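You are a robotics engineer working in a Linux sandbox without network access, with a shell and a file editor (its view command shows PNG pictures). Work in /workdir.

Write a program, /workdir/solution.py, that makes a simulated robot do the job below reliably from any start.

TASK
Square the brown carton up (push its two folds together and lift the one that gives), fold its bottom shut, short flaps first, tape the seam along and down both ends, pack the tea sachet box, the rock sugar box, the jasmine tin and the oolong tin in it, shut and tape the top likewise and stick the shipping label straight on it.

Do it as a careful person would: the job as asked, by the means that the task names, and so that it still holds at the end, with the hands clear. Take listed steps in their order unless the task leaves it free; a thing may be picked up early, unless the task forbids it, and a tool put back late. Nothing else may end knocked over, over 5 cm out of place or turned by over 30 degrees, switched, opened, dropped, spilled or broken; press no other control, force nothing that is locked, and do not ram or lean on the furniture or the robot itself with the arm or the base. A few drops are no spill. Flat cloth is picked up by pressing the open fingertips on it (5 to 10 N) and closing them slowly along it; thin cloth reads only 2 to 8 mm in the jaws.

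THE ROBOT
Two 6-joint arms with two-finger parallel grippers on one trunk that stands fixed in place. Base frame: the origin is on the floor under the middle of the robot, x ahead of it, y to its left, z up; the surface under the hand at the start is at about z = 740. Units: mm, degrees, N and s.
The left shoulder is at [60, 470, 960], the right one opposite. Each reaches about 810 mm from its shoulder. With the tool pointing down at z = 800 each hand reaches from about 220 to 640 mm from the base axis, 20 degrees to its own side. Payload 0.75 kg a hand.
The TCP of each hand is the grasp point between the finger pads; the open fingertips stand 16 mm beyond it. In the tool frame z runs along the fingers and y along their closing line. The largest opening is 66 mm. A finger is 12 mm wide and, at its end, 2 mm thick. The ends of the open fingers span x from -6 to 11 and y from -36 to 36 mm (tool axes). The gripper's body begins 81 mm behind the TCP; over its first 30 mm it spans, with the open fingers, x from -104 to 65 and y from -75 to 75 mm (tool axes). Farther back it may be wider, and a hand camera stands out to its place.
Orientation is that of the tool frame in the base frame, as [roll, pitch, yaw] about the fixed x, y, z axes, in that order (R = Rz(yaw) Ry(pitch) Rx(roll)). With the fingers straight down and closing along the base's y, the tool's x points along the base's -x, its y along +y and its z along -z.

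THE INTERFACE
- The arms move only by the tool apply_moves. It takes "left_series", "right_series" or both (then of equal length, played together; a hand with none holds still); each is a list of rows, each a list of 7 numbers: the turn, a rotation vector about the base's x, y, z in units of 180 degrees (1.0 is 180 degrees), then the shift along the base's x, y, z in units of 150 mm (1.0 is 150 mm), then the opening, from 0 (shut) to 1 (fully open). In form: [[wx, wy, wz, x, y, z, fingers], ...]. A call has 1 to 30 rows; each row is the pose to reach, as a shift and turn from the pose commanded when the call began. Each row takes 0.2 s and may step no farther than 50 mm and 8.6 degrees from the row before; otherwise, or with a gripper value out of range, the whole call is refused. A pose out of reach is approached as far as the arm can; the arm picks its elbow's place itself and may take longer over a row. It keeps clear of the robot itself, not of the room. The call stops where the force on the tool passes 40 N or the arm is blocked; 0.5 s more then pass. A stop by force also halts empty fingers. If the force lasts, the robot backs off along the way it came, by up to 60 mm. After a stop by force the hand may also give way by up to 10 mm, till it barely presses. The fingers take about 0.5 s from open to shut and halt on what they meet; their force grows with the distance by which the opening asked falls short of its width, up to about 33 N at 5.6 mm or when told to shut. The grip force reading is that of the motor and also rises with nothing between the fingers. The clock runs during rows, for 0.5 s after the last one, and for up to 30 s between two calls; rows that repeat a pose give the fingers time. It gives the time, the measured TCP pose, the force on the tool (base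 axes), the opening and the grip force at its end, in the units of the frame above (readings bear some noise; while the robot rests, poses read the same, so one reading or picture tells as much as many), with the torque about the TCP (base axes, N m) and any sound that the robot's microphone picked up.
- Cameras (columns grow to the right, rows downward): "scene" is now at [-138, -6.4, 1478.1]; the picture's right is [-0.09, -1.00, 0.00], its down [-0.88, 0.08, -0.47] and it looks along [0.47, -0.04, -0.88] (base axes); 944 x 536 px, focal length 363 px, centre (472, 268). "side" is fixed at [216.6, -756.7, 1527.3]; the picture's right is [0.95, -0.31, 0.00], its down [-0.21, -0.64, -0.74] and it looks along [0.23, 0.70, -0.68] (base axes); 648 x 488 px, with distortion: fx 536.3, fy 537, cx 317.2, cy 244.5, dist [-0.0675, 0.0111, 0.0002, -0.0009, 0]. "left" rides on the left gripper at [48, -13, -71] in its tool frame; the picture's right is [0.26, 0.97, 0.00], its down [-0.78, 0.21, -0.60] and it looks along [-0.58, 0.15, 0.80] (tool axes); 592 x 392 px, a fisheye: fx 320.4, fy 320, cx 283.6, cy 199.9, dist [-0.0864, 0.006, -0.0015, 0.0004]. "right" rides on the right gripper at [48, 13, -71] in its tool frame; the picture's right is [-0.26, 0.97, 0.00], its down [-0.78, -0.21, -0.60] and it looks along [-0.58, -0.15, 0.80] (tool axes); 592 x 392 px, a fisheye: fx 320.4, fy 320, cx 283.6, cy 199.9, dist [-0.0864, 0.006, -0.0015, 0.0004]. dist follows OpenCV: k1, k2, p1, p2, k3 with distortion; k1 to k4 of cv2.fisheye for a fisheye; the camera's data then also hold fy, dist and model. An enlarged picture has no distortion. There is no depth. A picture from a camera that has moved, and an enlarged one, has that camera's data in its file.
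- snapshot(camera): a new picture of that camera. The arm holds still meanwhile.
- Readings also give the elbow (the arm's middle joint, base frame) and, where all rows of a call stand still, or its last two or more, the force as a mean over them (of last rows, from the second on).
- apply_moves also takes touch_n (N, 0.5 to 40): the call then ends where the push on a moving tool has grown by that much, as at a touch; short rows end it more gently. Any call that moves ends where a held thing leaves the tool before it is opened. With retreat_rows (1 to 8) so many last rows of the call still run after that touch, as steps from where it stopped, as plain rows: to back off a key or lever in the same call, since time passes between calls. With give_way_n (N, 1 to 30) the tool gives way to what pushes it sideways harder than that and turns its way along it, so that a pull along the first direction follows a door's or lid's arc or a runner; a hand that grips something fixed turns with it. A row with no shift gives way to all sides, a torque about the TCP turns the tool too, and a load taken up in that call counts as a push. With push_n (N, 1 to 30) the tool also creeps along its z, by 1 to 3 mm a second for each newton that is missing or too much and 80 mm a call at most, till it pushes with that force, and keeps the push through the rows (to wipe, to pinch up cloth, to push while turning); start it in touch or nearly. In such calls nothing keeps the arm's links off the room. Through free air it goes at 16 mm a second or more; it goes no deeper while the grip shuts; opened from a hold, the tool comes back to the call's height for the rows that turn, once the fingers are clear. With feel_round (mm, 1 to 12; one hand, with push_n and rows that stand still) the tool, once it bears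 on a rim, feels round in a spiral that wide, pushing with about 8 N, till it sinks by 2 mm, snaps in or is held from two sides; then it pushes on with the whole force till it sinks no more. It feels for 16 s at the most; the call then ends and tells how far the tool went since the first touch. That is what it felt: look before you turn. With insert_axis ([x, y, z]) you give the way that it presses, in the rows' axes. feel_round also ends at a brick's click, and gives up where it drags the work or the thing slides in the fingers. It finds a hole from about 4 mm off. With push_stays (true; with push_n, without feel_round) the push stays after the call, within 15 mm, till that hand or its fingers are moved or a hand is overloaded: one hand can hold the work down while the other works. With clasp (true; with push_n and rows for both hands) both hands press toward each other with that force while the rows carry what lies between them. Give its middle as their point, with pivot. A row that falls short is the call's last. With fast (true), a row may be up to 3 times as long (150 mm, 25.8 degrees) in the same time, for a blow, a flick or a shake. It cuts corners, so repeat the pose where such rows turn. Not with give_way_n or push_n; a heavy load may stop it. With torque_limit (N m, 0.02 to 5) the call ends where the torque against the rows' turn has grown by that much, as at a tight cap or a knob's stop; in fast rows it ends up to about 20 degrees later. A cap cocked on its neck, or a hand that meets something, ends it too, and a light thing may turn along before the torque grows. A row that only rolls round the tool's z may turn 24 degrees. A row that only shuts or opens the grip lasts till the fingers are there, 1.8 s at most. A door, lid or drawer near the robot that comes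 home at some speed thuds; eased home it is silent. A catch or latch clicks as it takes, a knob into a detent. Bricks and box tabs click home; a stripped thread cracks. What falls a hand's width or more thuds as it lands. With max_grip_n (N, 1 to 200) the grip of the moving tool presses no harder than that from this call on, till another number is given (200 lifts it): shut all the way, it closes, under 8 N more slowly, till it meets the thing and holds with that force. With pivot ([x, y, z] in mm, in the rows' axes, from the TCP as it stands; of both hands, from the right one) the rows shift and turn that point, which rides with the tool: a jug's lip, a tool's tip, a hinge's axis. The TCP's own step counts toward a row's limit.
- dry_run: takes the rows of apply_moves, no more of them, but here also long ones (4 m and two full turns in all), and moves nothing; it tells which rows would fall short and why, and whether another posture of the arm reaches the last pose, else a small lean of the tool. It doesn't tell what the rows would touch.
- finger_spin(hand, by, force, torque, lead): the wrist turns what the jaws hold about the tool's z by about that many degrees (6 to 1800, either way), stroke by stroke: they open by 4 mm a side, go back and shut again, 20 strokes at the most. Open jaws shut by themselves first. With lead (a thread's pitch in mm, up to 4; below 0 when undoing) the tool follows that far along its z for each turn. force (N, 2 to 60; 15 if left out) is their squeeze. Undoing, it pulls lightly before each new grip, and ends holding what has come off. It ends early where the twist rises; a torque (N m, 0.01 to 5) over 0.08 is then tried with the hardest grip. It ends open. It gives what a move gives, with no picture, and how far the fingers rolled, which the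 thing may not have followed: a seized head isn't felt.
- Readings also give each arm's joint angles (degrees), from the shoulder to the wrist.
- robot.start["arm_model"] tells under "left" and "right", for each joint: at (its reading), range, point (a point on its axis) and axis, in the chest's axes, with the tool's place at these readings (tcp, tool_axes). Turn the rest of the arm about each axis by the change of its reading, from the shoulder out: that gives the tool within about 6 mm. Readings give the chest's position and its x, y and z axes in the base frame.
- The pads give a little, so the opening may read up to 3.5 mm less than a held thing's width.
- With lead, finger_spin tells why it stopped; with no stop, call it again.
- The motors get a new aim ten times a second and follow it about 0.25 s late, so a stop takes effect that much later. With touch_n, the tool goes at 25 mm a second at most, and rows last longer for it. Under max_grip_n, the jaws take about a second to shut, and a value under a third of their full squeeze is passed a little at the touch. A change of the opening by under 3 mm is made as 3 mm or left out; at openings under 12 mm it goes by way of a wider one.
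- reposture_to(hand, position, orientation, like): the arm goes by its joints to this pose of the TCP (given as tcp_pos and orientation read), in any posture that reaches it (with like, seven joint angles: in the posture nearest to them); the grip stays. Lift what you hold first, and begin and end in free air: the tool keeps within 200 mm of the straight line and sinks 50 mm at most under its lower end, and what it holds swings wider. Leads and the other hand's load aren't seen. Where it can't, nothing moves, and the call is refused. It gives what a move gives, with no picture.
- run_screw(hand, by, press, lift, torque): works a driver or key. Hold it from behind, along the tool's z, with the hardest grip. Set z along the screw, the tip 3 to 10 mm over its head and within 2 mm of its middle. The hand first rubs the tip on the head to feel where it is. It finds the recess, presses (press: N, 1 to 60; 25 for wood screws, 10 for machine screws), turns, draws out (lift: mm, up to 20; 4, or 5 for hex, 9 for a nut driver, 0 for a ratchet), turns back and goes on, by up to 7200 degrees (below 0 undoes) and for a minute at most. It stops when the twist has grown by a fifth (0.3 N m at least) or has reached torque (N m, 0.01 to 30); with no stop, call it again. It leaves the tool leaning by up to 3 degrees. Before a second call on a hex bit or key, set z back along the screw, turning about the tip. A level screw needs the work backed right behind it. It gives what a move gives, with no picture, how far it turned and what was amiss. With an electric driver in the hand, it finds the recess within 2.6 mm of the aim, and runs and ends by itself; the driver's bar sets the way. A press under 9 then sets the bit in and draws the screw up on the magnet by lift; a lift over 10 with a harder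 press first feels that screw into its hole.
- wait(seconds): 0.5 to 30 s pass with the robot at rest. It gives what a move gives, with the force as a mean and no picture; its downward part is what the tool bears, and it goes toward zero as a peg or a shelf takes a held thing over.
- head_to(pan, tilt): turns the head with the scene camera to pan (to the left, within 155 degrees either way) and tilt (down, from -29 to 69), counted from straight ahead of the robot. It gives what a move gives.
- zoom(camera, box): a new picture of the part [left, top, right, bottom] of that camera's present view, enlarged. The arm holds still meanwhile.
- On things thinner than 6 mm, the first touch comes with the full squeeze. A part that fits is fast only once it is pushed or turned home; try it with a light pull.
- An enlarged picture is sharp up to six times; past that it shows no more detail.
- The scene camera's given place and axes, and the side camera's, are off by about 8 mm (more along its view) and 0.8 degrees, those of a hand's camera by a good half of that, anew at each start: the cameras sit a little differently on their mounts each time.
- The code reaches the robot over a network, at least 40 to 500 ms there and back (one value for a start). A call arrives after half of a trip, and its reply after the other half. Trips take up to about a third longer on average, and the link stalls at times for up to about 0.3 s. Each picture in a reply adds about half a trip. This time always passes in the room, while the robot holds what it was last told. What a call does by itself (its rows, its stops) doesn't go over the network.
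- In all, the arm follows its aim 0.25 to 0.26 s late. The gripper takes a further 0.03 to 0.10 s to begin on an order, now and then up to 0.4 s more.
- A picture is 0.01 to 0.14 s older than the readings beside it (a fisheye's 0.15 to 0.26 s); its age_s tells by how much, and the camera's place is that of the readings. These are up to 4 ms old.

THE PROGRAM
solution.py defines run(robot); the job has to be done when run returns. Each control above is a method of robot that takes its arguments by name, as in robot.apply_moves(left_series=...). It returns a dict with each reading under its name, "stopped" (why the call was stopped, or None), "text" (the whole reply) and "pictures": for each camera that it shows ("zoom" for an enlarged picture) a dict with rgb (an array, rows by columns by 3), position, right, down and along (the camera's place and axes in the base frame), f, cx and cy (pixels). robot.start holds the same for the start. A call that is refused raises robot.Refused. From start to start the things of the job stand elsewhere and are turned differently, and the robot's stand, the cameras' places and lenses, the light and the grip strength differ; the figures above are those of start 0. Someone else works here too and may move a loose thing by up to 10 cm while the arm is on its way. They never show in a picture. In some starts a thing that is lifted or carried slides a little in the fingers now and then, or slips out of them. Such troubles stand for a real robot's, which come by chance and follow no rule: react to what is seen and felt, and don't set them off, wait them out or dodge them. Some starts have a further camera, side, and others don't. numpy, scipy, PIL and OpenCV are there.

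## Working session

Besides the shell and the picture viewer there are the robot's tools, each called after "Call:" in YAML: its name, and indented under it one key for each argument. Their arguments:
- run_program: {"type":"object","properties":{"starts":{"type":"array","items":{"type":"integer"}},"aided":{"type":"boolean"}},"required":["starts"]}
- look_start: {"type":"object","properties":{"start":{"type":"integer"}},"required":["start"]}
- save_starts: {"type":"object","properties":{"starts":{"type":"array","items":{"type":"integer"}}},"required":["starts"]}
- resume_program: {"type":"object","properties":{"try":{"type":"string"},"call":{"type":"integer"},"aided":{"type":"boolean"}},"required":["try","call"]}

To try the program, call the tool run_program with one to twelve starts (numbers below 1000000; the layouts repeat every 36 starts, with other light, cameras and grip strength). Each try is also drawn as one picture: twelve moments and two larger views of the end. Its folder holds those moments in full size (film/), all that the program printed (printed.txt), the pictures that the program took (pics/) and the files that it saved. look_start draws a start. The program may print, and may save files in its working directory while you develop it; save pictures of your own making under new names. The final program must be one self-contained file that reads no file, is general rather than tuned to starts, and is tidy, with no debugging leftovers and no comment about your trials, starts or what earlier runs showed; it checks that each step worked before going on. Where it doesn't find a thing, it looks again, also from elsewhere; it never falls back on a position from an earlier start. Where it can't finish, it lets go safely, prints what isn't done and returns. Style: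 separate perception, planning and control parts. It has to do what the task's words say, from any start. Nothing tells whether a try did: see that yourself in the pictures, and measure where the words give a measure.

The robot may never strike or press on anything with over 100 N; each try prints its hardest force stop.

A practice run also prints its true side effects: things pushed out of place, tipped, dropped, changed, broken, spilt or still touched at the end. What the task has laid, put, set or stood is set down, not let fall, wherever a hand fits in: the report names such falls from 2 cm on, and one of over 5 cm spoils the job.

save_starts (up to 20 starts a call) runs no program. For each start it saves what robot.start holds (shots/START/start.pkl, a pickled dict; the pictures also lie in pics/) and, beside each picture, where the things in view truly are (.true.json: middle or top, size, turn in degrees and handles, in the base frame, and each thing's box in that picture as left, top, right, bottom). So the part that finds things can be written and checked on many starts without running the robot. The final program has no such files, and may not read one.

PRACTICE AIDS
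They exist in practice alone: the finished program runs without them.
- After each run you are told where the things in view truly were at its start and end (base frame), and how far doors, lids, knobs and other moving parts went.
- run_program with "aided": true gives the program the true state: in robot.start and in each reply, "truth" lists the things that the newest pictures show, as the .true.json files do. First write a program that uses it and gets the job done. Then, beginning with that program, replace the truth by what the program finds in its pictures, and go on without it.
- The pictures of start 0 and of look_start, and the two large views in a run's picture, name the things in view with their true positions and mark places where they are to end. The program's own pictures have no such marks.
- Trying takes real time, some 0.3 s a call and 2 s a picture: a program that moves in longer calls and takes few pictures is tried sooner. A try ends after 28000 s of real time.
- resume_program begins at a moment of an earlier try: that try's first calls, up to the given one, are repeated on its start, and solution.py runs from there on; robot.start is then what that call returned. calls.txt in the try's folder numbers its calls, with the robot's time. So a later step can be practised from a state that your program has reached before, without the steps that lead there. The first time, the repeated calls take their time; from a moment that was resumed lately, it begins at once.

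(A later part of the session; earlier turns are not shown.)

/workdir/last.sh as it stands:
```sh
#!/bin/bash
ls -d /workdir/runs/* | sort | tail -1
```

Call:
run_program:
  starts: [5]
  aided: true

```text
start 5: the program ran to its end; ended at 106 s after 69 calls; force stops 11, the hardest at 61 N; side effects: parcel is still touched; parcel label is still touched; picture: runs/015_start5/film.png
truly, at the start (base frame, mm): brown carton middle [380.0, 45.0, 742.0], turned -90.0 degrees; tea sachet box middle [346.0, 427.0, 761.0], turned 17.0 degrees; brown carton inside top [335.0, 45.0, 818.0], turned -90.0 degrees; rock sugar box middle [562.0, 319.0, 758.0], turned -14.0 degrees; jasmine tin middle [309.0, 283.0, 761.0], turned -109.0 degrees; oolong tin middle [415.0, 312.0, 761.0], turned -56.0 degrees; shipping label middle [535.0, -300.0, 815.0], turned -90.0 degrees; brown carton back wall middle [380.0, -105.0, 751.0], turned to 178.0 degrees (shut 90.0, open 0.0); brown carton back bottom flap middle [291.0, -105.0, 751.0], turned to 0.0 degrees (shut 90.0, open 0.0); brown carton right bottom flap middle [295.0, -140.0, 744.0], turned to -0.0 degrees (shut 90.0, open 0.0); brown carton back top flap middle [469.0, -105.0, 751.0], turned to 0.0 degrees (shut 90.0, open 0.0); brown carton front bottom flap middle [291.0, 45.0, 742.0], turned to 0.0 degrees (shut 90.0, open 0.0); brown carton left wall middle [380.0, 80.0, 748.0], turned to 2.0 degrees (shut 90.0, open 0.0); brown carton left bottom flap middle [295.0, 80.0, 748.0], turned to 0.0 degrees (shut 90.0, open 0.0); brown carton front top flap middle [469.0, 45.0, 742.0], turned to 0.0 degrees (shut 90.0, open 0.0); brown carton left top flap middle [465.0, 80.0, 748.0], turned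 to 0.0 degrees (shut 90.0, open 0.0)
truly, at the end (base frame, mm): brown carton middle [420.0, 53.0, 747.0], turned -60.0 degrees; tea sachet box middle [346.0, 427.0, 761.0], turned 17.0 degrees; brown carton inside top [382.0, 28.0, 824.0], turned -60.0 degrees; rock sugar box middle [562.0, 319.0, 758.0], turned -14.0 degrees; jasmine tin middle [291.0, 292.0, 761.0], turned -113.0 degrees; oolong tin middle [415.0, 312.0, 761.0], turned -56.0 degrees; shipping label middle [627.0, -285.0, 815.0], turned -126.0 degrees; brown carton back wall middle [494.0, -77.0, 751.0], turned to 178.0 degrees (shut 90.0, open 0.0); brown carton left wall middle [402.0, 84.0, 755.0], turned to 2.0 degrees (shut 90.0, open 0.0); brown carton right bottom flap middle [438.0, -149.0, 742.0], turned to 0.4 degrees (shut 90.0, open 0.0); brown carton back bottom flap middle [417.0, -121.0, 750.0], turned to -0.0 degrees (shut 90.0, open 0.0); brown carton left bottom flap middle [329.0, 41.0, 754.0], turned to 0.0 degrees (shut 90.0, open 0.0); brown carton left top flap middle [476.0, 126.0, 756.0], turned to 0.0 degrees (shut 90.0, open 0.0); brown carton back top flap middle [571.0, -33.0, 752.0], turned to -0.3 degrees (shut 90.0, open 0.0); brown carton front bottom flap middle [343.0, 9.0, 747.0], turned to 0.4 degrees (shut 90.0, open 0.0); brown carton front top flap middle [497.0, 97.0, 749.0], turned to 0.4 degrees (shut 90.0, open 0.0)
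truly, parts that move: brown carton back wall turns from 90 (shut) to 0 (open) degrees: 178 at the start, 178 to 178 on the way, 178 at the end; brown carton back bottom flap turns from 90 (shut) to 0 (open) degrees: 0 at the start, 0 to 0 on the way, -0 at the end; brown carton right bottom flap turns from 90 (shut) to 0 (open) degrees: -0 at the start, -0 to 0.4 on the way, 0.4 at the end; brown carton back top flap turns from 90 (shut) to 0 (open) degrees: 0 at the start, -0.3 to 0 on the way, -0.3 at the end; brown carton front bottom flap turns from 90 (shut) to 0 (open) degrees: 0 at the start, 0 to 0.4 on the way, 0.4 at the end; brown carton left wall turns from 90 (shut) to 0 (open) degrees: 2 at the start, 2 to 2 on the way, 2 at the end; brown carton left bottom flap turns from 90 (shut) to 0 (open) degrees: 0 at the start, 0 to 0 on the way, 0 at the end; brown carton front top flap turns from 90 (shut) to 0 (open) degrees: 0 at the start, 0 to 0.4 on the way, 0.4 at the end
```

```bash
cd /workdir; cut -c1-200 $(./last.sh)/log.txt
```

```text
left table 2.2557280900008436
right table 1.7710295120567707
[11] hr 8 ov 10 dz [np.float64(0.3), np.float64(7.8)] | l p(380,174,756) lag(4,-6,2) r1 F(-4,3,5) w0 | r p(381,-205,782) lag(4,3,-13) r1 F(-3,-2,2) w66
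[12] push | l p(387,168,755) lag(-3,-20,2) r2 F(-9,30,24) w0 | r p(387,-204,781) lag(-2,21,-9) r2 F(-7,-25,11) w66
[13] lift | l p(388,167,756) lag(-4,-18,2) r2 F(-6,24,17) w0 | r p(383,-202,797) lag(2,22,10) r3 F(-0,-18,-3) w66
   W 2.0 BF:-0 [([385.0, 42.0, 747.0], -91.0, 2)]
[20] hr 6.5 ov 10 dz [np.float64(6.4), np.float64(40.5)] | l p(380,173,762) lag(0,0,0) r0 F(-1,-1,0) w0 | r p(449,-207,815) lag(0,0,0) r0 F(-5,-1,8) w65 STOP stopped in row 2 (right hand): the force o
[21] push | l p(382,156,765) lag(1,-2,-3) r0 F(-3,2,1) w0 | r p(445,-191,818) lag(1,2,-0) r1 F(-4,-1,0) w66
[22] lift | l p(382,156,765) lag(1,-2,-3) r0 F(-3,2,1) w0 | r p(441,-188,837) lag(5,3,16) r1 F(-1,-1,-2) w66
   W 2.0 RBF:0 [([415.0, 35.0, 747.0], -73.0, 2)]
[29] hr 5 ov 10 dz [np.float64(0.5), np.float64(35.3)] | l p(371,178,756) lag(0,-3,0) r0 F(-0,1,-1) w0 | r p(519,-167,810) lag(-2,-8,-30) r2 F(-11,-3,24) w64
[30] push | l p(378,160,759) lag(0,-2,-4) r0 F(-2,2,2) w0 | r p(521,-164,810) lag(-11,7,-28) r3 F(-11,-11,27) w64
[31] lift | l p(378,159,760) lag(-0,-1,-4) r0 F(-2,3,0) w0 | r p(509,-158,810) lag(0,3,7) r1 F(2,2,-1) w66
   W 2.0 RBF:0 [([428.0, 40.0, 745.0], -66.0, 2)]
[38] hr 9.5 ov 10 dz [np.float64(4.9), np.float64(27.5)] | l p(367,175,760) lag(2,-3,-4) r0 F(-1,0,-1) w0 | r p(535,-170,802) lag(-5,-0,-18) r1 F(4,2,15) w66
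[39] push | l p(377,156,768) lag(-1,-1,-12) r1 F(-2,2,1) w0 | r p(536,-168,801) lag(-14,15,-15) r2 F(10,-5,12) w66
[40] lift | l p(378,155,768) lag(-1,-0,-12) r1 F(-3,2,1) w0 | r p(516,-154,804) lag(5,3,18) r3 F(2,0,-2) w66
   W 2.0 RBF:0 [([429.0, 36.0, 751.0], -66.0, 3)]
[47] hr 11 ov 10 dz [np.float64(0.2), np.float64(26.9)] | l p(365,174,755) lag(-1,0,0) r0 F(1,-0,-1) w0 | r p(539,-165,802) lag(-6,-1,-16) r1 F(1,-1,14) w66
[48] push | l p(373,158,760) lag(-0,-1,-4) r0 F(-3,2,1) w0 | r p(540,-164,800) lag(-15,15,-13) r2 F(6,-6,13) w66
[49] lift | l p(373,158,760) lag(-0,-1,-4) r0 F(-2,3,2) w0 | r p(521,-149,806) lag(2,3,17) r1 F(6,2,-1) w66
   W 2.0 RBF:0 [([426.0, 39.0, 746.0], -65.0, 2)]
[56] hr 8 ov 7 dz [np.float64(0.2), np.float64(27.8)] | l p(363,169,755) lag(0,0,0) r0 F(-0,0,-0) w0 | r p(543,-166,802) lag(0,0,0) r0 F(-4,-1,6) w65 STOP stopped in row 1 (right hand): the force on t
[57] push | l p(369,157,758) lag(1,-2,-2) r0 F(-3,2,1) w0 | r p(538,-156,802) lag(-3,4,2) r1 F(2,1,-1) w66
[58] lift | l p(370,156,758) lag(1,-1,-2) r0 F(-3,2,1) w0 | r p(532,-154,820) lag(2,5,20) r2 F(0,-1,-2) w66
   W 2.0 RBF:0 [([426.0, 39.0, 745.0], -64.0, 2)]
[65] hr 6.5 ov 14 dz [np.float64(-0.6), np.float64(27.4)] | l p(355,170,755) lag(3,-2,1) r1 F(0,0,-2) w0 | r p(545,-162,802) lag(-5,-3,-21) r1 F(-4,0,17) w65
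[66] push | l p(370,149,765) lag(-1,-1,-10) r1 F(-2,3,2) w0 | r p(546,-160,800) lag(-18,15,-17) r3 F(5,-6,15) w66
[67] lift | l p(370,148,765) lag(-1,-0,-10) r1 F(-2,2,1) w0 | r p(526,-146,803) lag(1,4,16) r1 F(3,1,-1) w66
   W 2.0 RBF:0 [([428.0, 31.0, 750.0], -63.0, 3)]
```

```bash
cd /workdir; ls; ls exp runs; cat src/xlib.py; cat mk.sh last.sh
```

```text
__pycache__
dev.py
exp
last.sh
mk.sh
mont.py
pics
runs
shots
solution.py
src
start0
tmp
exp:
e1.py
e10.py
e11.py
e2.py
e3.py
e4.py
e5.py
e6.py
e7.py
e8.py
e9.py
e9b.py

runs:
003_start0
004_start0
005_start5
006_start5
007_start5
008_start5
009_start5
010_start5
011_start5
012_start5
013_start5
014_start5
015_start5
import numpy as np, cv2, json, time
from scipy.spatial.transform import Rotation as Rot
np.set_printoptions(precision=1, suppress=True, linewidth=200)
def A(*v): return np.array(v, float)
def unit(v):
    v = np.asarray(v, float); return v / np.linalg.norm(v)
def rot(axis, deg): return Rot.from_rotvec(unit(axis) * np.radians(deg)).as_matrix()
X, Y, Z = np.eye(3)
def frame(z, y=None, x=None):
    z = unit(z)
    if y is not None:
        y = unit(np.asarray(y, float) - z * np.dot(y, z)); x = np.cross(y, z)
    else:
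        x = unit(np.asarray(x, float) - z * np.dot(x, z)); y = np.cross(z, x)
    return np.column_stack([x, y, z])
def rpy(R): return Rot.from_matrix(R).as_euler('xyz', degrees=True)
def from_rpy(a): return Rot.from_euler('xyz', a, degrees=True).as_matrix()
def rvec(R): return np.degrees(Rot.from_matrix(R).as_rotvec())
def rmat(v): return Rot.from_rotvec(np.radians(v)).as_matrix()
DOWN = frame(-Z, y=Y)
SH = {'left': A(60, 470, 960), 'right': A(60, -470, 960)}
SG = {'left': -1, 'right': 1}
R0 = np.array([[0, 0, 1.], [0, 1, 0], [-1, 0, 0]])
LO = A(-175, -104, 2, -175, -105, -175); HI = A(175, 70, 178, 175, 126, 175)
def fk(h, q):
    s = SG[h]; Rh = rot(Z, s * q[0])
    e = SH[h] + Rh @ rot(Y, q[1]) @ A(60, 0, 300)
    Rf = Rh @ rot(Y, q[1] + q[2] - 90)
    w = e + Rf[:, 0] * 300
    R = Rf @ rot(X, s * q[3]) @ rot(Y, q[4]) @ rot(X, s * q[5]) @ R0
    return w + R[:, 2] * 199.7, R, e, w
def ik(h, p, R):
    s = SG[h]; w = p - R[:, 2] * 199.7 - SH[h]
    hd = np.degrees(np.arctan2(w[1], w[0])); r = np.hypot(w[0], w[1]); d = np.hypot(r, w[2])
    L1 = np.hypot(60, 300)
    if d > L1 + 300 - 0.5 or d < 60: return []
    a = np.degrees(np.arctan2(r, w[2]) - np.arccos((L1 ** 2 + d * d - 300 ** 2) / (2 * L1 * d)))
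    q2 = a - np.degrees(np.arctan2(60, 300))
    e = A(np.sin(np.radians(a)), np.cos(np.radians(a))) * L1
    pit = np.degrees(np.arctan2(e[1] - w[2], r - e[0]))
    M = (rot(Z, hd) @ rot(Y, pit)).T @ R @ R0.T
    b = np.degrees(np.arccos(np.clip(M[0, 0], -1, 1)))
    a1 = np.degrees(np.arctan2(M[1, 0], -M[2, 0])); a2 = np.degrees(np.arctan2(M[0, 1], M[0, 2]))
    wr = lambda x: (x + 180) % 360 - 180
    out = [A(s * hd, q2, pit + 90 - q2, s * a1, b, s * a2), A(s * hd, q2, pit + 90 - q2, s * wr(a1 + 180), -b, s * wr(a2 + 180))]
    return [q for q in out if (q >= LO).all() and (q <= HI).all()]
def project(pic, P):
    P = np.atleast_2d(P) - pic['position']
    x, y, z = P @ pic['right'], P @ pic['down'], P @ pic['along']
    u, v = x / z, y / z
    if pic.get('model') == 'fisheye':
        r = np.hypot(x, y); t = np.arctan2(r, z); k = pic['dist']
        td = t * (1 + k[0] * t ** 2 + k[1] * t ** 4 + k[2] * t ** 6 + k[3] * t ** 8); u, v = x / r * td, y / r * td
    elif pic.get('model') == 'radial':
        k = pic['dist']; r2 = u * u + v * v; g = 1 + k[0] * r2 + k[1] * r2 * r2; u, v = u * g, v * g
    return np.column_stack([pic['cx'] + pic['f'] * u, pic['cy'] + pic.get('fy', pic['f']) * v])
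def iv(v): return '(' + ','.join('%.0f' % x for x in v) + ')'
class XB:
    def __init__(s, robot, src=None):
        s.r = robot; s.last = robot.start; s.pics = {}
        s.cmd = {h: s.pose(h) for h in SH}; s.g = {h: s.last[h + '_gripper_width'] / 66 for h in SH}
        for h in SH: s.g[h] = 1.0 if s.g[h] > 0.97 else s.g[h]
        s.n = 0; s.hist = {}
        if 'truth' in robot.start: s.truth = {t['name']: t for t in robot.start['truth']}
        if src:
            import pickle, glob
            s.hist = pickle.load(open(glob.glob('/workdir/runs/%03d_*/state.pkl' % src[0])[0], 'rb')); s.n = src[1]
            s.cmd, s.g, s.pics = s.hist[max(k for k in s.hist if k <= s.n)]; s.cmd = dict(s.cmd); s.g = dict(s.g); s.pics = dict(s.pics)
    def keep(s):
        import pickle
        s.hist[s.n] = (dict(s.cmd), dict(s.g), {}); pickle.dump(s.hist, open('state.pkl', 'wb'))
    def pose(s, h): return A(*s.last[h + '_tcp_pos']), from_rpy(s.last[h + '_orientation'])
    def q(s, h): return np.delete(s.last[h + '_joint angles'], 2)
    def F(s, h): return A(*s.last[h + '_contact_force'])
    def take(s, r):
        s.n += 1
        if 'left_tcp_pos' in r: s.last = r
        if 'truth' in r: s.truth = {t['name']: t for t in r['truth']}
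        return r
    def rep(s, tag='', hands=('left', 'right')):
        o = f"[{s.n}] {tag}"
        for h in hands:
            p, R = s.pose(h); c, Rc = s.cmd[h]
            o += f" | {h[0]} p{iv(p)} lag{iv(c - p)} r{np.linalg.norm(rvec(Rc @ R.T)):.0f} F{iv(s.F(h))} w{s.last[h + '_gripper_width']:.0f}"
        if s.last['stopped']: o += ' STOP ' + str(s.last['stopped'])[:75]
        print(o)
    def path(s, paths, step=25, ang=6, **kw):
        """paths: hand -> list of (p, R, g); all the same length"""
        cur = {h: (*s.cmd[h], s.g[h]) for h in paths}; rows = {h: [] for h in paths}
        for i in range(len(next(iter(paths.values())))):
            n = 1
            tg = {}
            for h in paths:
                p, R, g = (list(paths[h][i]) + [None] * 2)[:3]
                tg[h] = (cur[h][0] if p is None else A(*p), cur[h][1] if R is None else R, cur[h][2] if g is None else g)
                n = max(n, int(np.ceil(np.linalg.norm(tg[h][0] - cur[h][0]) / step - 1e-6)), int(np.ceil(np.linalg.norm(rvec(tg[h][1] @ cur[h][1].T)) / ang - 1e-6)))
            for h in paths:
                v = rvec(tg[h][1] @ cur[h][1].T)
                for k in range(1, n + 1):
                    f = k / n
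                    rows[h].append((cur[h][0] + f * (tg[h][0] - cur[h][0]), rmat(v * f) @ cur[h][1], cur[h][2] + f * (tg[h][2] - cur[h][2])))
                cur[h] = tg[h]
        N = len(next(iter(rows.values())))
        i = 0
        while i < N:
            j = min(N, i + (30 if ang <= 5.9 else 20))
            args = {h + '_series': [[*map(float, rvec(R @ s.cmd[h][1].T) / 180), *map(float, (p - s.cmd[h][0]) / 150), float(np.clip(g, 0, 1))] for p, R, g in rows[h][i:j]] for h in paths}
            r = s.take(s.r.apply_moves(**args, **kw))
            for h in paths:
                s.cmd[h] = rows[h][j - 1][:2]; s.g[h] = rows[h][j - 1][2]
            if r['stopped']:
                for h in paths: s.cmd[h] = s.pose(h)
            s.keep()
            for l in r['text'].split('\n'):
                if 'out of reach' in l: print('   !!', l[:200])
            if r['stopped']: return r
            i = j
        return r
    def go(s, h, p=None, R=None, g=None, **kw): return s.path({h: [(p, R, g)]}, **kw)
    def by(s, h, d, **kw): return s.go(h, s.cmd[h][0] + A(*d), **kw)
    def fix(s, h, p, R):
        pm, Rm = s.pose(h)
        return s.go(h, s.cmd[h][0] + p - pm, R @ Rm.T @ s.cmd[h][1])
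    def repo(s, h, p, R, like=None):
        kw = {} if like is None else {'like': [float(v) for v in np.insert(like, 2, 0)]}
        r = s.take(s.r.reposture_to(hand=h, position=[float(v) for v in p], orientation=[float(v) for v in rpy(R)], **kw))
        s.cmd[h] = (A(*p), R); s.keep(); return r
    def head(s, pan, tilt): return s.take(s.r.head_to(pan=pan, tilt=tilt))
    def snap(s, cam, name=None):
        r = s.take(s.r.snapshot(camera=cam)); p = r['pictures'][cam]; s.pics[cam] = p
        if name: s.save(name, p)
        return p
    def save(s, name, p):
        cv2.imwrite(name + '.png', p['rgb'][..., ::-1])
        json.dump({k: (v.tolist() if hasattr(v, 'tolist') else v) for k, v in p.items() if k != 'rgb'}, open(name + '.json', 'w'))
    def zoom(s, cam, box, name=None):
        p = s.take(s.r.zoom(camera=cam, box=[int(b) for b in box]))['pictures']['zoom']
        if name: s.save(name, p)
        return p
    def look(s, cam, P, half, name=None):
        if cam not in s.pics: s.snap(cam)
        pic = s.pics[cam]; c = project(pic, A(*P))[0]; r = pic['f'] * half / np.dot(A(*P) - pic['position'], pic['along'])
        H, W = pic['rgb'].shape[:2]
        return s.zoom(cam, [max(0, c[0] - r), max(0, c[1] - r), min(W, c[0] + r), min(H, c[1] + r)], name)
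    def ang(s):
        return ' '.join(sorted(''.join(w[0] for w in n.split()[2:]).upper() + ':%.0f' % t['now'] for n, t in s.truth.items() if 'now' in t)) + ' ' + str([(t['centre'], t['yaw'], t['tilt']) for n, t in s.truth.items() if n == 'brown carton'])
import sys, atexit
def quiet():
    sys.stdout = open('log.txt', 'w', buffering=1)
def settle(b, tg, n=2, tol=1.2, **kw):
    """tg: hand -> (p, R): correct the command by the measured error"""
    for k in range(n):
        er = {h: tg[h][0] - b.pose(h)[0] for h in tg}
        if max(np.linalg.norm(e) for e in er.values()) < tol: break
        b.path({h: [(b.cmd[h][0] + er[h], tg[h][1] @ b.pose(h)[1].T @ b.cmd[h][1], None)] for h in tg}, **kw)
def W(b): return 180 - b.truth['brown carton back wall']['now']
#!/bin/bash
# usage: mk.sh exp/file.py  -> solution.py from exploration lib + experiment
cat src/xlib.py "$@" > solution.py && python3 -m py_compile solution.py
#!/bin/bash
ls -d /workdir/runs/* | sort | tail -1
```

```bash
cd /workdir; cat exp/e8.py; echo ------; cat exp/e9.py; echo -----; cat exp/e11.py; cat dev.py mont.py; ls shots/5 shots/5/pics; cat shots/5/pics/000_scene.true.json | head -c 5000
```

```text
def run(robot):
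    quiet()
    b = XB(robot, (10, 19))
    b.snap('scene')
    b.by('right', (0, -60, 10), step=10); b.rep('r off'); print(b.ang())
    b.by('left', (0, 25, 0), step=10); b.by('left', (0, 10, 120)); b.rep('l off'); print(b.ang())
    b.take(robot.wait(seconds=10)); print(b.ang())
    b.take(robot.wait(seconds=30)); print(b.ang())
    b.snap('scene', 's1'); print(b.ang()); print(b.truth)
------
def run(robot):
    quiet()
    b = XB(robot, (11, 23))
    b.snap('scene')
    d = unit(A(0.55, -0.35, -0.77)); RL = frame(d, x=-Z)
    b.go('left', (300, 260, 900), DOWN, 0)
    tip = A(270, 70, 743.5)
    b.go('left', (215, 200, 860), RL); b.go('left', tip - d * 70, RL); b.go('left', tip - d * 16 + A(0, 0, 8)); b.fix('left', tip - d * 16 + A(0, 0, 8), RL); b.rep('pre')
    b.by('left', (0, 0, -12)); b.rep('pin')
    RR = rot(X, 36) @ DOWN; dr = RR[:, 2]
    def arc(th, r=125):
        t = np.radians(th); return A(380, -71 - r * np.cos(t), 743.5 + r * np.sin(t)) + 3.5 * A(0, -np.sin(t), -np.cos(t)) - dr * 16
    b.go('right', (380, -230, 900), RR); b.go('right', arc(30) + A(0, -25, 0))
    cur = 30
    for top in (90, 110, 130, 150, 165):
        b.path({'right': [(arc(t), RR, 0) for t in list(range(cur, top, 8)) + [top]]}); b.rep(top, ['right']); print('   held', b.ang())
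        cur = max(30, top - 85)
        b.path({'right': [(arc(t), RR, 0) for t in list(range(top, cur, -8)) + [cur]]}); print('   free', b.ang())
    b.snap('scene', 's1'); b.snap('side', 'd1')
-----
def folds(b):
    c = A(*b.truth['brown carton back wall']['pivot']); d = A(*b.truth['brown carton left wall']['pivot']); u = unit((d - c) * A(1, 1, 0))
    return c + u * 370, c, u
def run(robot):
    quiet()
    b = XB(robot)
    b.head(0, 52); b.snap('scene')
    zt = {}
    for hr, ov in ((8, 10), (6.5, 10), (5, 10), (9.5, 10), (11, 10), (8, 7), (6.5, 14)):
        a, c, u = folds(b); w = np.cross(u, Z); a[2] = c[2] = 740
        R = {'left': rot(w, -36) @ frame(-Z, y=u), 'right': rot(w, 36) @ frame(-Z, y=u)}
        tip = {'left': A(0, 0, 16), 'right': A(0, -34, 16)}; g = {'left': 0, 'right': 1}
        P = {'left': a + u * 14 - R['left'] @ tip['left'], 'right': c - u * 14 - R['right'] @ tip['right']}
        b.path({h: [(P[h] + Z * 30, R[h], g[h])] for h in SH})
        settle(b, {h: (P[h] + Z * 18, R[h]) for h in SH}, n=1)
        if not zt:
            for h in SH:
                c0 = b.cmd[h]; p0 = b.pose(h)[0]
                b.by(h, (0, 0, -25), touch_n=6); zt[h] = b.pose(h)[0][2]; print(h, 'table', zt[h] - P[h][2]); b.cmd[h] = (c0[0] + Z * (b.pose(h)[0] - p0)[2], c0[1])
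                b.by(h, (0, 0, 30))
        P['left'][2] = zt['left'] + 0.5; P['right'][2] = zt['right'] + hr
        settle(b, {h: (P[h] + Z * 6, R[h]) for h in SH}, n=1)
        P['left'] -= u * 5; P['right'] += u * 5
        settle(b, {h: (P[h], R[h]) for h in SH}, n=2); b.rep(f'hr {hr} ov {ov} dz {[round(b.pose(h)[0][2] - zt[h], 1) for h in SH]}')
        L, C = b.cmd['left'][0] - u * (9 + ov), b.cmd['right'][0] + u * (9 + ov)
        b.path({'left': [(L, None, None)] * 2, 'right': [(C + Z * 2, None, None)] * 2}, step=6); b.rep('push'); 
        b.go('right', C + Z * 38 + u * 3, step=6); b.rep('lift'); print('   W', W(b), b.ang()[-40:])
        b.go('right', C - Z * 0, step=8)
        b.path({'left': [(L + u * 30, None, 0.2)], 'right': [(C - u * 30, None, None)]}, step=8)
import sys; sys.path.insert(0,'/workdir/src')
from xlib import *
def load(base):
    p=json.load(open(base+'.json')); p={k:(np.array(v) if isinstance(v,list) else v) for k,v in p.items()}
    p['rgb']=cv2.imread(base+'.png')[...,::-1].copy(); return p
def rect(pic,o,ex,ey,xr,yr,s=3,grid=20):
    xs=np.arange(xr[0],xr[1],1/s); ys=np.arange(yr[1],yr[0],-1/s)
    G=A(*o)+xs[None,:,None]*ex+ys[:,None,None]*ey
    uv=project(pic,G.reshape(-1,3)).reshape(len(ys),len(xs),2).astype(np.float32)
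    im=cv2.remap(pic['rgb'],uv[...,0]-0.5,uv[...,1]-0.5,cv2.INTER_LINEAR)[...,::-1].copy()
    if grid:
        ov=im.copy()
        for x in range(int(np.ceil(xr[0]/grid))*grid,xr[1],grid):
            cv2.line(ov,(int((x-xr[0])*s),0),(int((x-xr[0])*s),im.shape[0]),(255,255,0),1); cv2.putText(im,str(x),(int((x-xr[0])*s)+1,10),0,0.35,(255,0,0),1)
        for y in range(int(np.ceil(yr[0]/grid))*grid,yr[1],grid):
            cv2.line(ov,(0,int((yr[1]-y)*s)),(im.shape[1],int((yr[1]-y)*s)),(255,255,0),1); cv2.putText(im,str(y),(0,int((yr[1]-y)*s)-1),0,0.35,(255,0,0),1)
        im=cv2.addWeighted(im,0.8,ov,0.2,0)
    return im
def ray(pic,u,v):
    return unit(pic['along']+pic['right']*(u-pic['cx'])/pic['f']+pic['down']*(v-pic['cy'])/pic['f'])
def hit(pic,u,v,z):
    d=ray(pic,u,v); return pic['position']+d*(z-pic['position'][2])/d[2]
import sys, cv2, numpy as np, glob, os
# mont.py cols width files...  -> tmp/m.png
cols=int(sys.argv[1]); W=int(sys.argv[2]); fs=sys.argv[3:]
ims=[]
for f in fs:
    crop=None
    if ':' in f: f,c=f.split(':'); crop=[int(v) for v in c.split(',')]
    im=cv2.imread(f)
    if crop: im=im[crop[1]:crop[3],crop[0]:crop[2]]
    im=cv2.resize(im,(W,int(im.shape[0]*W/im.shape[1])),interpolation=cv2.INTER_AREA if W<im.shape[1] else cv2.INTER_CUBIC)
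    cv2.putText(im,os.path.basename(f)[:-4],(4,16),0,0.55,(0,255,255),1); ims.append(im)
rows=[]
for i in range(0,len(ims),cols):
    r=ims[i:i+cols]; H=max(x.shape[0] for x in r)
    r=[np.pad(x,((0,H-x.shape[0]),(0,0),(0,0))) for x in r]; r+= [np.zeros_like(r[0])]*(cols-len(r)); rows.append(np.hstack(r))
cv2.imwrite('/workdir/tmp/m.png',np.vstack(rows))
shots/5:
pics
start.pkl

shots/5/pics:
000_left.json
000_left.png
000_left.true.json
000_right.json
000_right.png
000_right.true.json
000_scene.json
000_scene.png
000_scene.true.json
000_side.json
000_side.png
000_side.true.json
{"time_s": 0.0, "things": [{"name": "brown carton", "centre": [380.0, 45.0, 742.0], "size": [220.0, 101.0, 4.0], "yaw": -90.0, "tilt": 0, "foot_top_z": [740.0, 743.0]}, {"name": "tea sachet box", "centre": [346.0, 427.0, 761.0], "size": [110.0, 55.0, 42.0], "yaw": 17.0, "tilt": 0, "foot_top_z": [740.0, 782.0], "box": [244, 300, 282, 352]}, {"name": "brown carton inside", "top": [335.0, 45.0, 818.0], "size": [208.0, 138.0], "yaw": -90.0}, {"name": "rock sugar box", "centre": [562.0, 319.0, 758.0], "size": [95.0, 50.0, 36.0], "yaw": -14.0, "tilt": 0, "foot_top_z": [740.0, 776.0], "box": [301, 237, 333, 270]}, {"name": "jasmine tin", "centre": [309.0, 283.0, 761.0], "size": [55.0, 55.0, 42.0], "yaw": -109.0, "tilt": 0, "foot_top_z": [740.0, 782.0], "box": [307, 315, 336, 343]}, {"name": "oolong tin", "centre": [415.0, 312.0, 761.0], "size": [55.0, 55.0, 42.0], "yaw": -56.0, "tilt": 0, "foot_top_z": [740.0, 782.0], "box": [300, 281, 328, 308]}, {"name": "shipping label", "centre": [535.0, -300.0, 815.0], "size": [76.0, 114.0, 0.0], "yaw": -90.0, "tilt": 0, "foot_top_z": [814.0, 816.0], "box": [513, 201, 549, 232]}, {"name": "brown carton back wall", "centre": [380.0, -105.0, 751.0], "moves": "turns",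 "axis": [-1.0, 0.0, 0.0], "pivot": [380.0, -215.0, 749.0], "now": 178.0, "shut_open": [90.0, 0.0], "box": [431, 262, 519, 306]}, {"name": "brown carton back bottom flap", "centre": [291.0, -105.0, 751.0], "handles": [[261.0, -141.0, 751.0]], "moves": "turns", "axis": [0.0, -1.0, 0.0], "pivot": [329.0, -105.0, 751.0], "now": 0.0, "shut_open": [90.0, 0.0], "box": [436, 292, 525, 332]}, {"name": "brown carton right bottom flap", "centre": [295.0, -140.0, 744.0], "handles": [[265.0, -116.0, 744.0]], "moves": "turns", "axis": [0.0, 1.0, -0.03], "pivot": [333.0, -140.0, 744.0], "now": -0.0, "shut_open": [90.0, 0.0]}, {"name": "brown carton back top flap", "centre": [469.0, -105.0, 751.0], "handles": [[499.0, -105.0, 751.0]], "moves": "turns", "axis": [0.0, 1.0, 0.0], "pivot": [431.0, -105.0, 751.0], "now": 0.0, "shut_open": [90.0, 0.0], "box": [429, 242, 508, 274]}, {"name": "brown carton front bottom flap", "centre": [291.0, 45.0, 742.0], "handles": [[261.0, 81.0, 742.0]], "moves": "turns", "axis": [0.0, 1.0, 0.0], "pivot": [329.0, 45.0, 742.0], "now": 0.0, "shut_open": [90.0, 0.0], "box": [378, 307, 466, 344]}, {"name": "brown carton left wall", "centre": [380.0, 80.0, 748.0], "moves": "turns", "axis": [-1.0, 0.0, 0.0], "pivot": [380.0, 5.0, 749.0], "now": 2.0, "shut_open": [90.0, 0.0], "box": [376, 275, 435, 315]}, {"name": "brown carton left bottom flap", "centre": [295.0, 80.0, 748.0], "handles": [[265.0, 56.0, 749.0]], "moves": "turns", "axis": [0.0, -1.0, 0.03], "pivot": [333.0, 80.0, 748.0], "now": 0.0, "shut_open": [90.0, 0.0], "box": [378, 304, 437, 342]}, {"name": "brown carton front top flap", "centre": [469.0, 45.0, 742.0], "handles": [[499.0, 45.0, 742.0]], "moves": "turns", "axis": [0.0, -1.0, 0.0], "pivot": [431.0, 45.0, 742.0], "now": 0.0, "shut_open": [90.0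, 0.0], "box": [428, 255, 432, 275]}, {"name": "brown carton left top flap", "centre": [465.0, 80.0, 748.0], "handles": [[495.0, 80.0, 748.0]], "moves": "turns", "axis": [0.0, 1.0, -0.03], "pivot": [427.0, 80.0, 748.0], "now": 0.0, "shut_open": [90.0, 0.0], "box": [377, 254, 430, 284]}]}
```

View /workdir/start0/pics/000_scene.png

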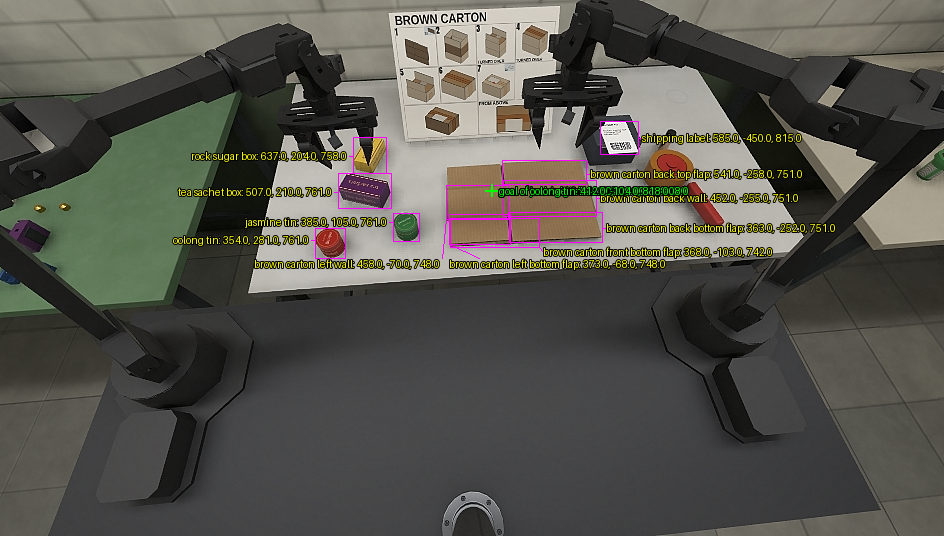

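```bash
cd /workdir; ls runs/00[3-7]*/*.png | tr '\n' ' '; echo; cat runs/015_start5/log.txt | head -20; pip list 2>/dev/null | head -40
```

```text
runs/003_start0/card.png runs/003_start0/card_side.png runs/003_start0/carton.png runs/003_start0/carton_side.png runs/003_start0/film.png runs/003_start0/label_side.png runs/003_start0/tools.png runs/004_start0/film.png runs/004_start0/grip_scene.png runs/004_start0/grip_side.png runs/004_start0/r0.png runs/004_start0/r0z.png runs/004_start0/r1.png runs/004_start0/r1z.png runs/004_start0/r2.png runs/004_start0/r2z.png runs/004_start0/r3.png runs/004_start0/r3z.png runs/004_start0/r4.png runs/004_start0/r4z.png runs/004_start0/s0.png runs/005_start5/film.png runs/005_start5/s0.png runs/005_start5/s1.png runs/005_start5/zl.png runs/005_start5/zl1.png runs/005_start5/zr.png runs/005_start5/zr1.png runs/005_start5/zs.png runs/006_start5/d1.png runs/006_start5/film.png runs/006_start5/s0.png runs/006_start5/s1.png runs/006_start5/zl.png runs/006_start5/zl1.png runs/006_start5/zr.png runs/006_start5/zr1.png runs/007_start5/film.png runs/007_start5/s0.png runs/007_start5/zl25.png runs/007_start5/zr25.png 
left table 2.2557280900008436
right table 1.7710295120567707
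[11] hr 8 ov 10 dz [np.float64(0.3), np.float64(7.8)] | l p(380,174,756) lag(4,-6,2) r1 F(-4,3,5) w0 | r p(381,-205,782) lag(4,3,-13) r1 F(-3,-2,2) w66
[12] push | l p(387,168,755) lag(-3,-20,2) r2 F(-9,30,24) w0 | r p(387,-204,781) lag(-2,21,-9) r2 F(-7,-25,11) w66
[13] lift | l p(388,167,756) lag(-4,-18,2) r2 F(-6,24,17) w0 | r p(383,-202,797) lag(2,22,10) r3 F(-0,-18,-3) w66
   W 2.0 BF:-0 [([385.0, 42.0, 747.0], -91.0, 2)]
[20] hr 6.5 ov 10 dz [np.float64(6.4), np.float64(40.5)] | l p(380,173,762) lag(0,0,0) r0 F(-1,-1,0) w0 | r p(449,-207,815) lag(0,0,0) r0 F(-5,-1,8) w65 STOP stopped in row 2 (right hand): the force on the tool passed its limit at 61
[21] push | l p(382,156,765) lag(1,-2,-3) r0 F(-3,2,1) w0 | r p(445,-191,818) lag(1,2,-0) r1 F(-4,-1,0) w66
[22] lift | l p(382,156,765) lag(1,-2,-3) r0 F(-3,2,1) w0 | r p(441,-188,837) lag(5,3,16) r1 F(-1,-1,-2) w66
   W 2.0 RBF:0 [([415.0, 35.0, 747.0], -73.0, 2)]
[29] hr 5 ov 10 dz [np.float64(0.5), np.float64(35.3)] | l p(371,178,756) lag(0,-3,0) r0 F(-0,1,-1) w0 | r p(519,-167,810) lag(-2,-8,-30) r2 F(-11,-3,24) w64
[30] push | l p(378,160,759) lag(0,-2,-4) r0 F(-2,2,2) w0 | r p(521,-164,810) lag(-11,7,-28) r3 F(-11,-11,27) w64
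[31] lift | l p(378,159,760) lag(-0,-1,-4) r0 F(-2,3,0) w0 | r p(509,-158,810) lag(0,3,7) r1 F(2,2,-1) w66
   W 2.0 RBF:0 [([428.0, 40.0, 745.0], -66.0, 2)]
[38] hr 9.5 ov 10 dz [np.float64(4.9), np.float64(27.5)] | l p(367,175,760) lag(2,-3,-4) r0 F(-1,0,-1) w0 | r p(535,-170,802) lag(-5,-0,-18) r1 F(4,2,15) w66
[39] push | l p(377,156,768) lag(-1,-1,-12) r1 F(-2,2,1) w0 | r p(536,-168,801) lag(-14,15,-15) r2 F(10,-5,12) w66
[40] lift | l p(378,155,768) lag(-1,-0,-12) r1 F(-3,2,1) w0 | r p(516,-154,804) lag(5,3,18) r3 F(2,0,-2) w66
   W 2.0 RBF:0 [([429.0, 36.0, 751.0], -66.0, 3)]
[47] hr 11 ov 10 dz [np.float64(0.2), np.float64(26.9)] | l p(365,174,755) lag(-1,0,0) r0 F(1,-0,-1) w0 | r p(539,-165,802) lag(-6,-1,-16) r1 F(1,-1,14) w66
[48] push | l p(373,158,760) lag(-0,-1,-4) r0 F(-3,2,1) w0 | r p(540,-164,800) lag(-15,15,-13) r2 F(6,-6,13) w66
```

```bash
cd /workdir; python3 mont.py 2 700 runs/004_start0/grip_scene.png runs/004_start0/grip_side.png runs/005_start5/zl.png runs/005_start5/zr.png runs/007_start5/zl25.png runs/007_start5/zr25.png
```

```text
(no output)
```

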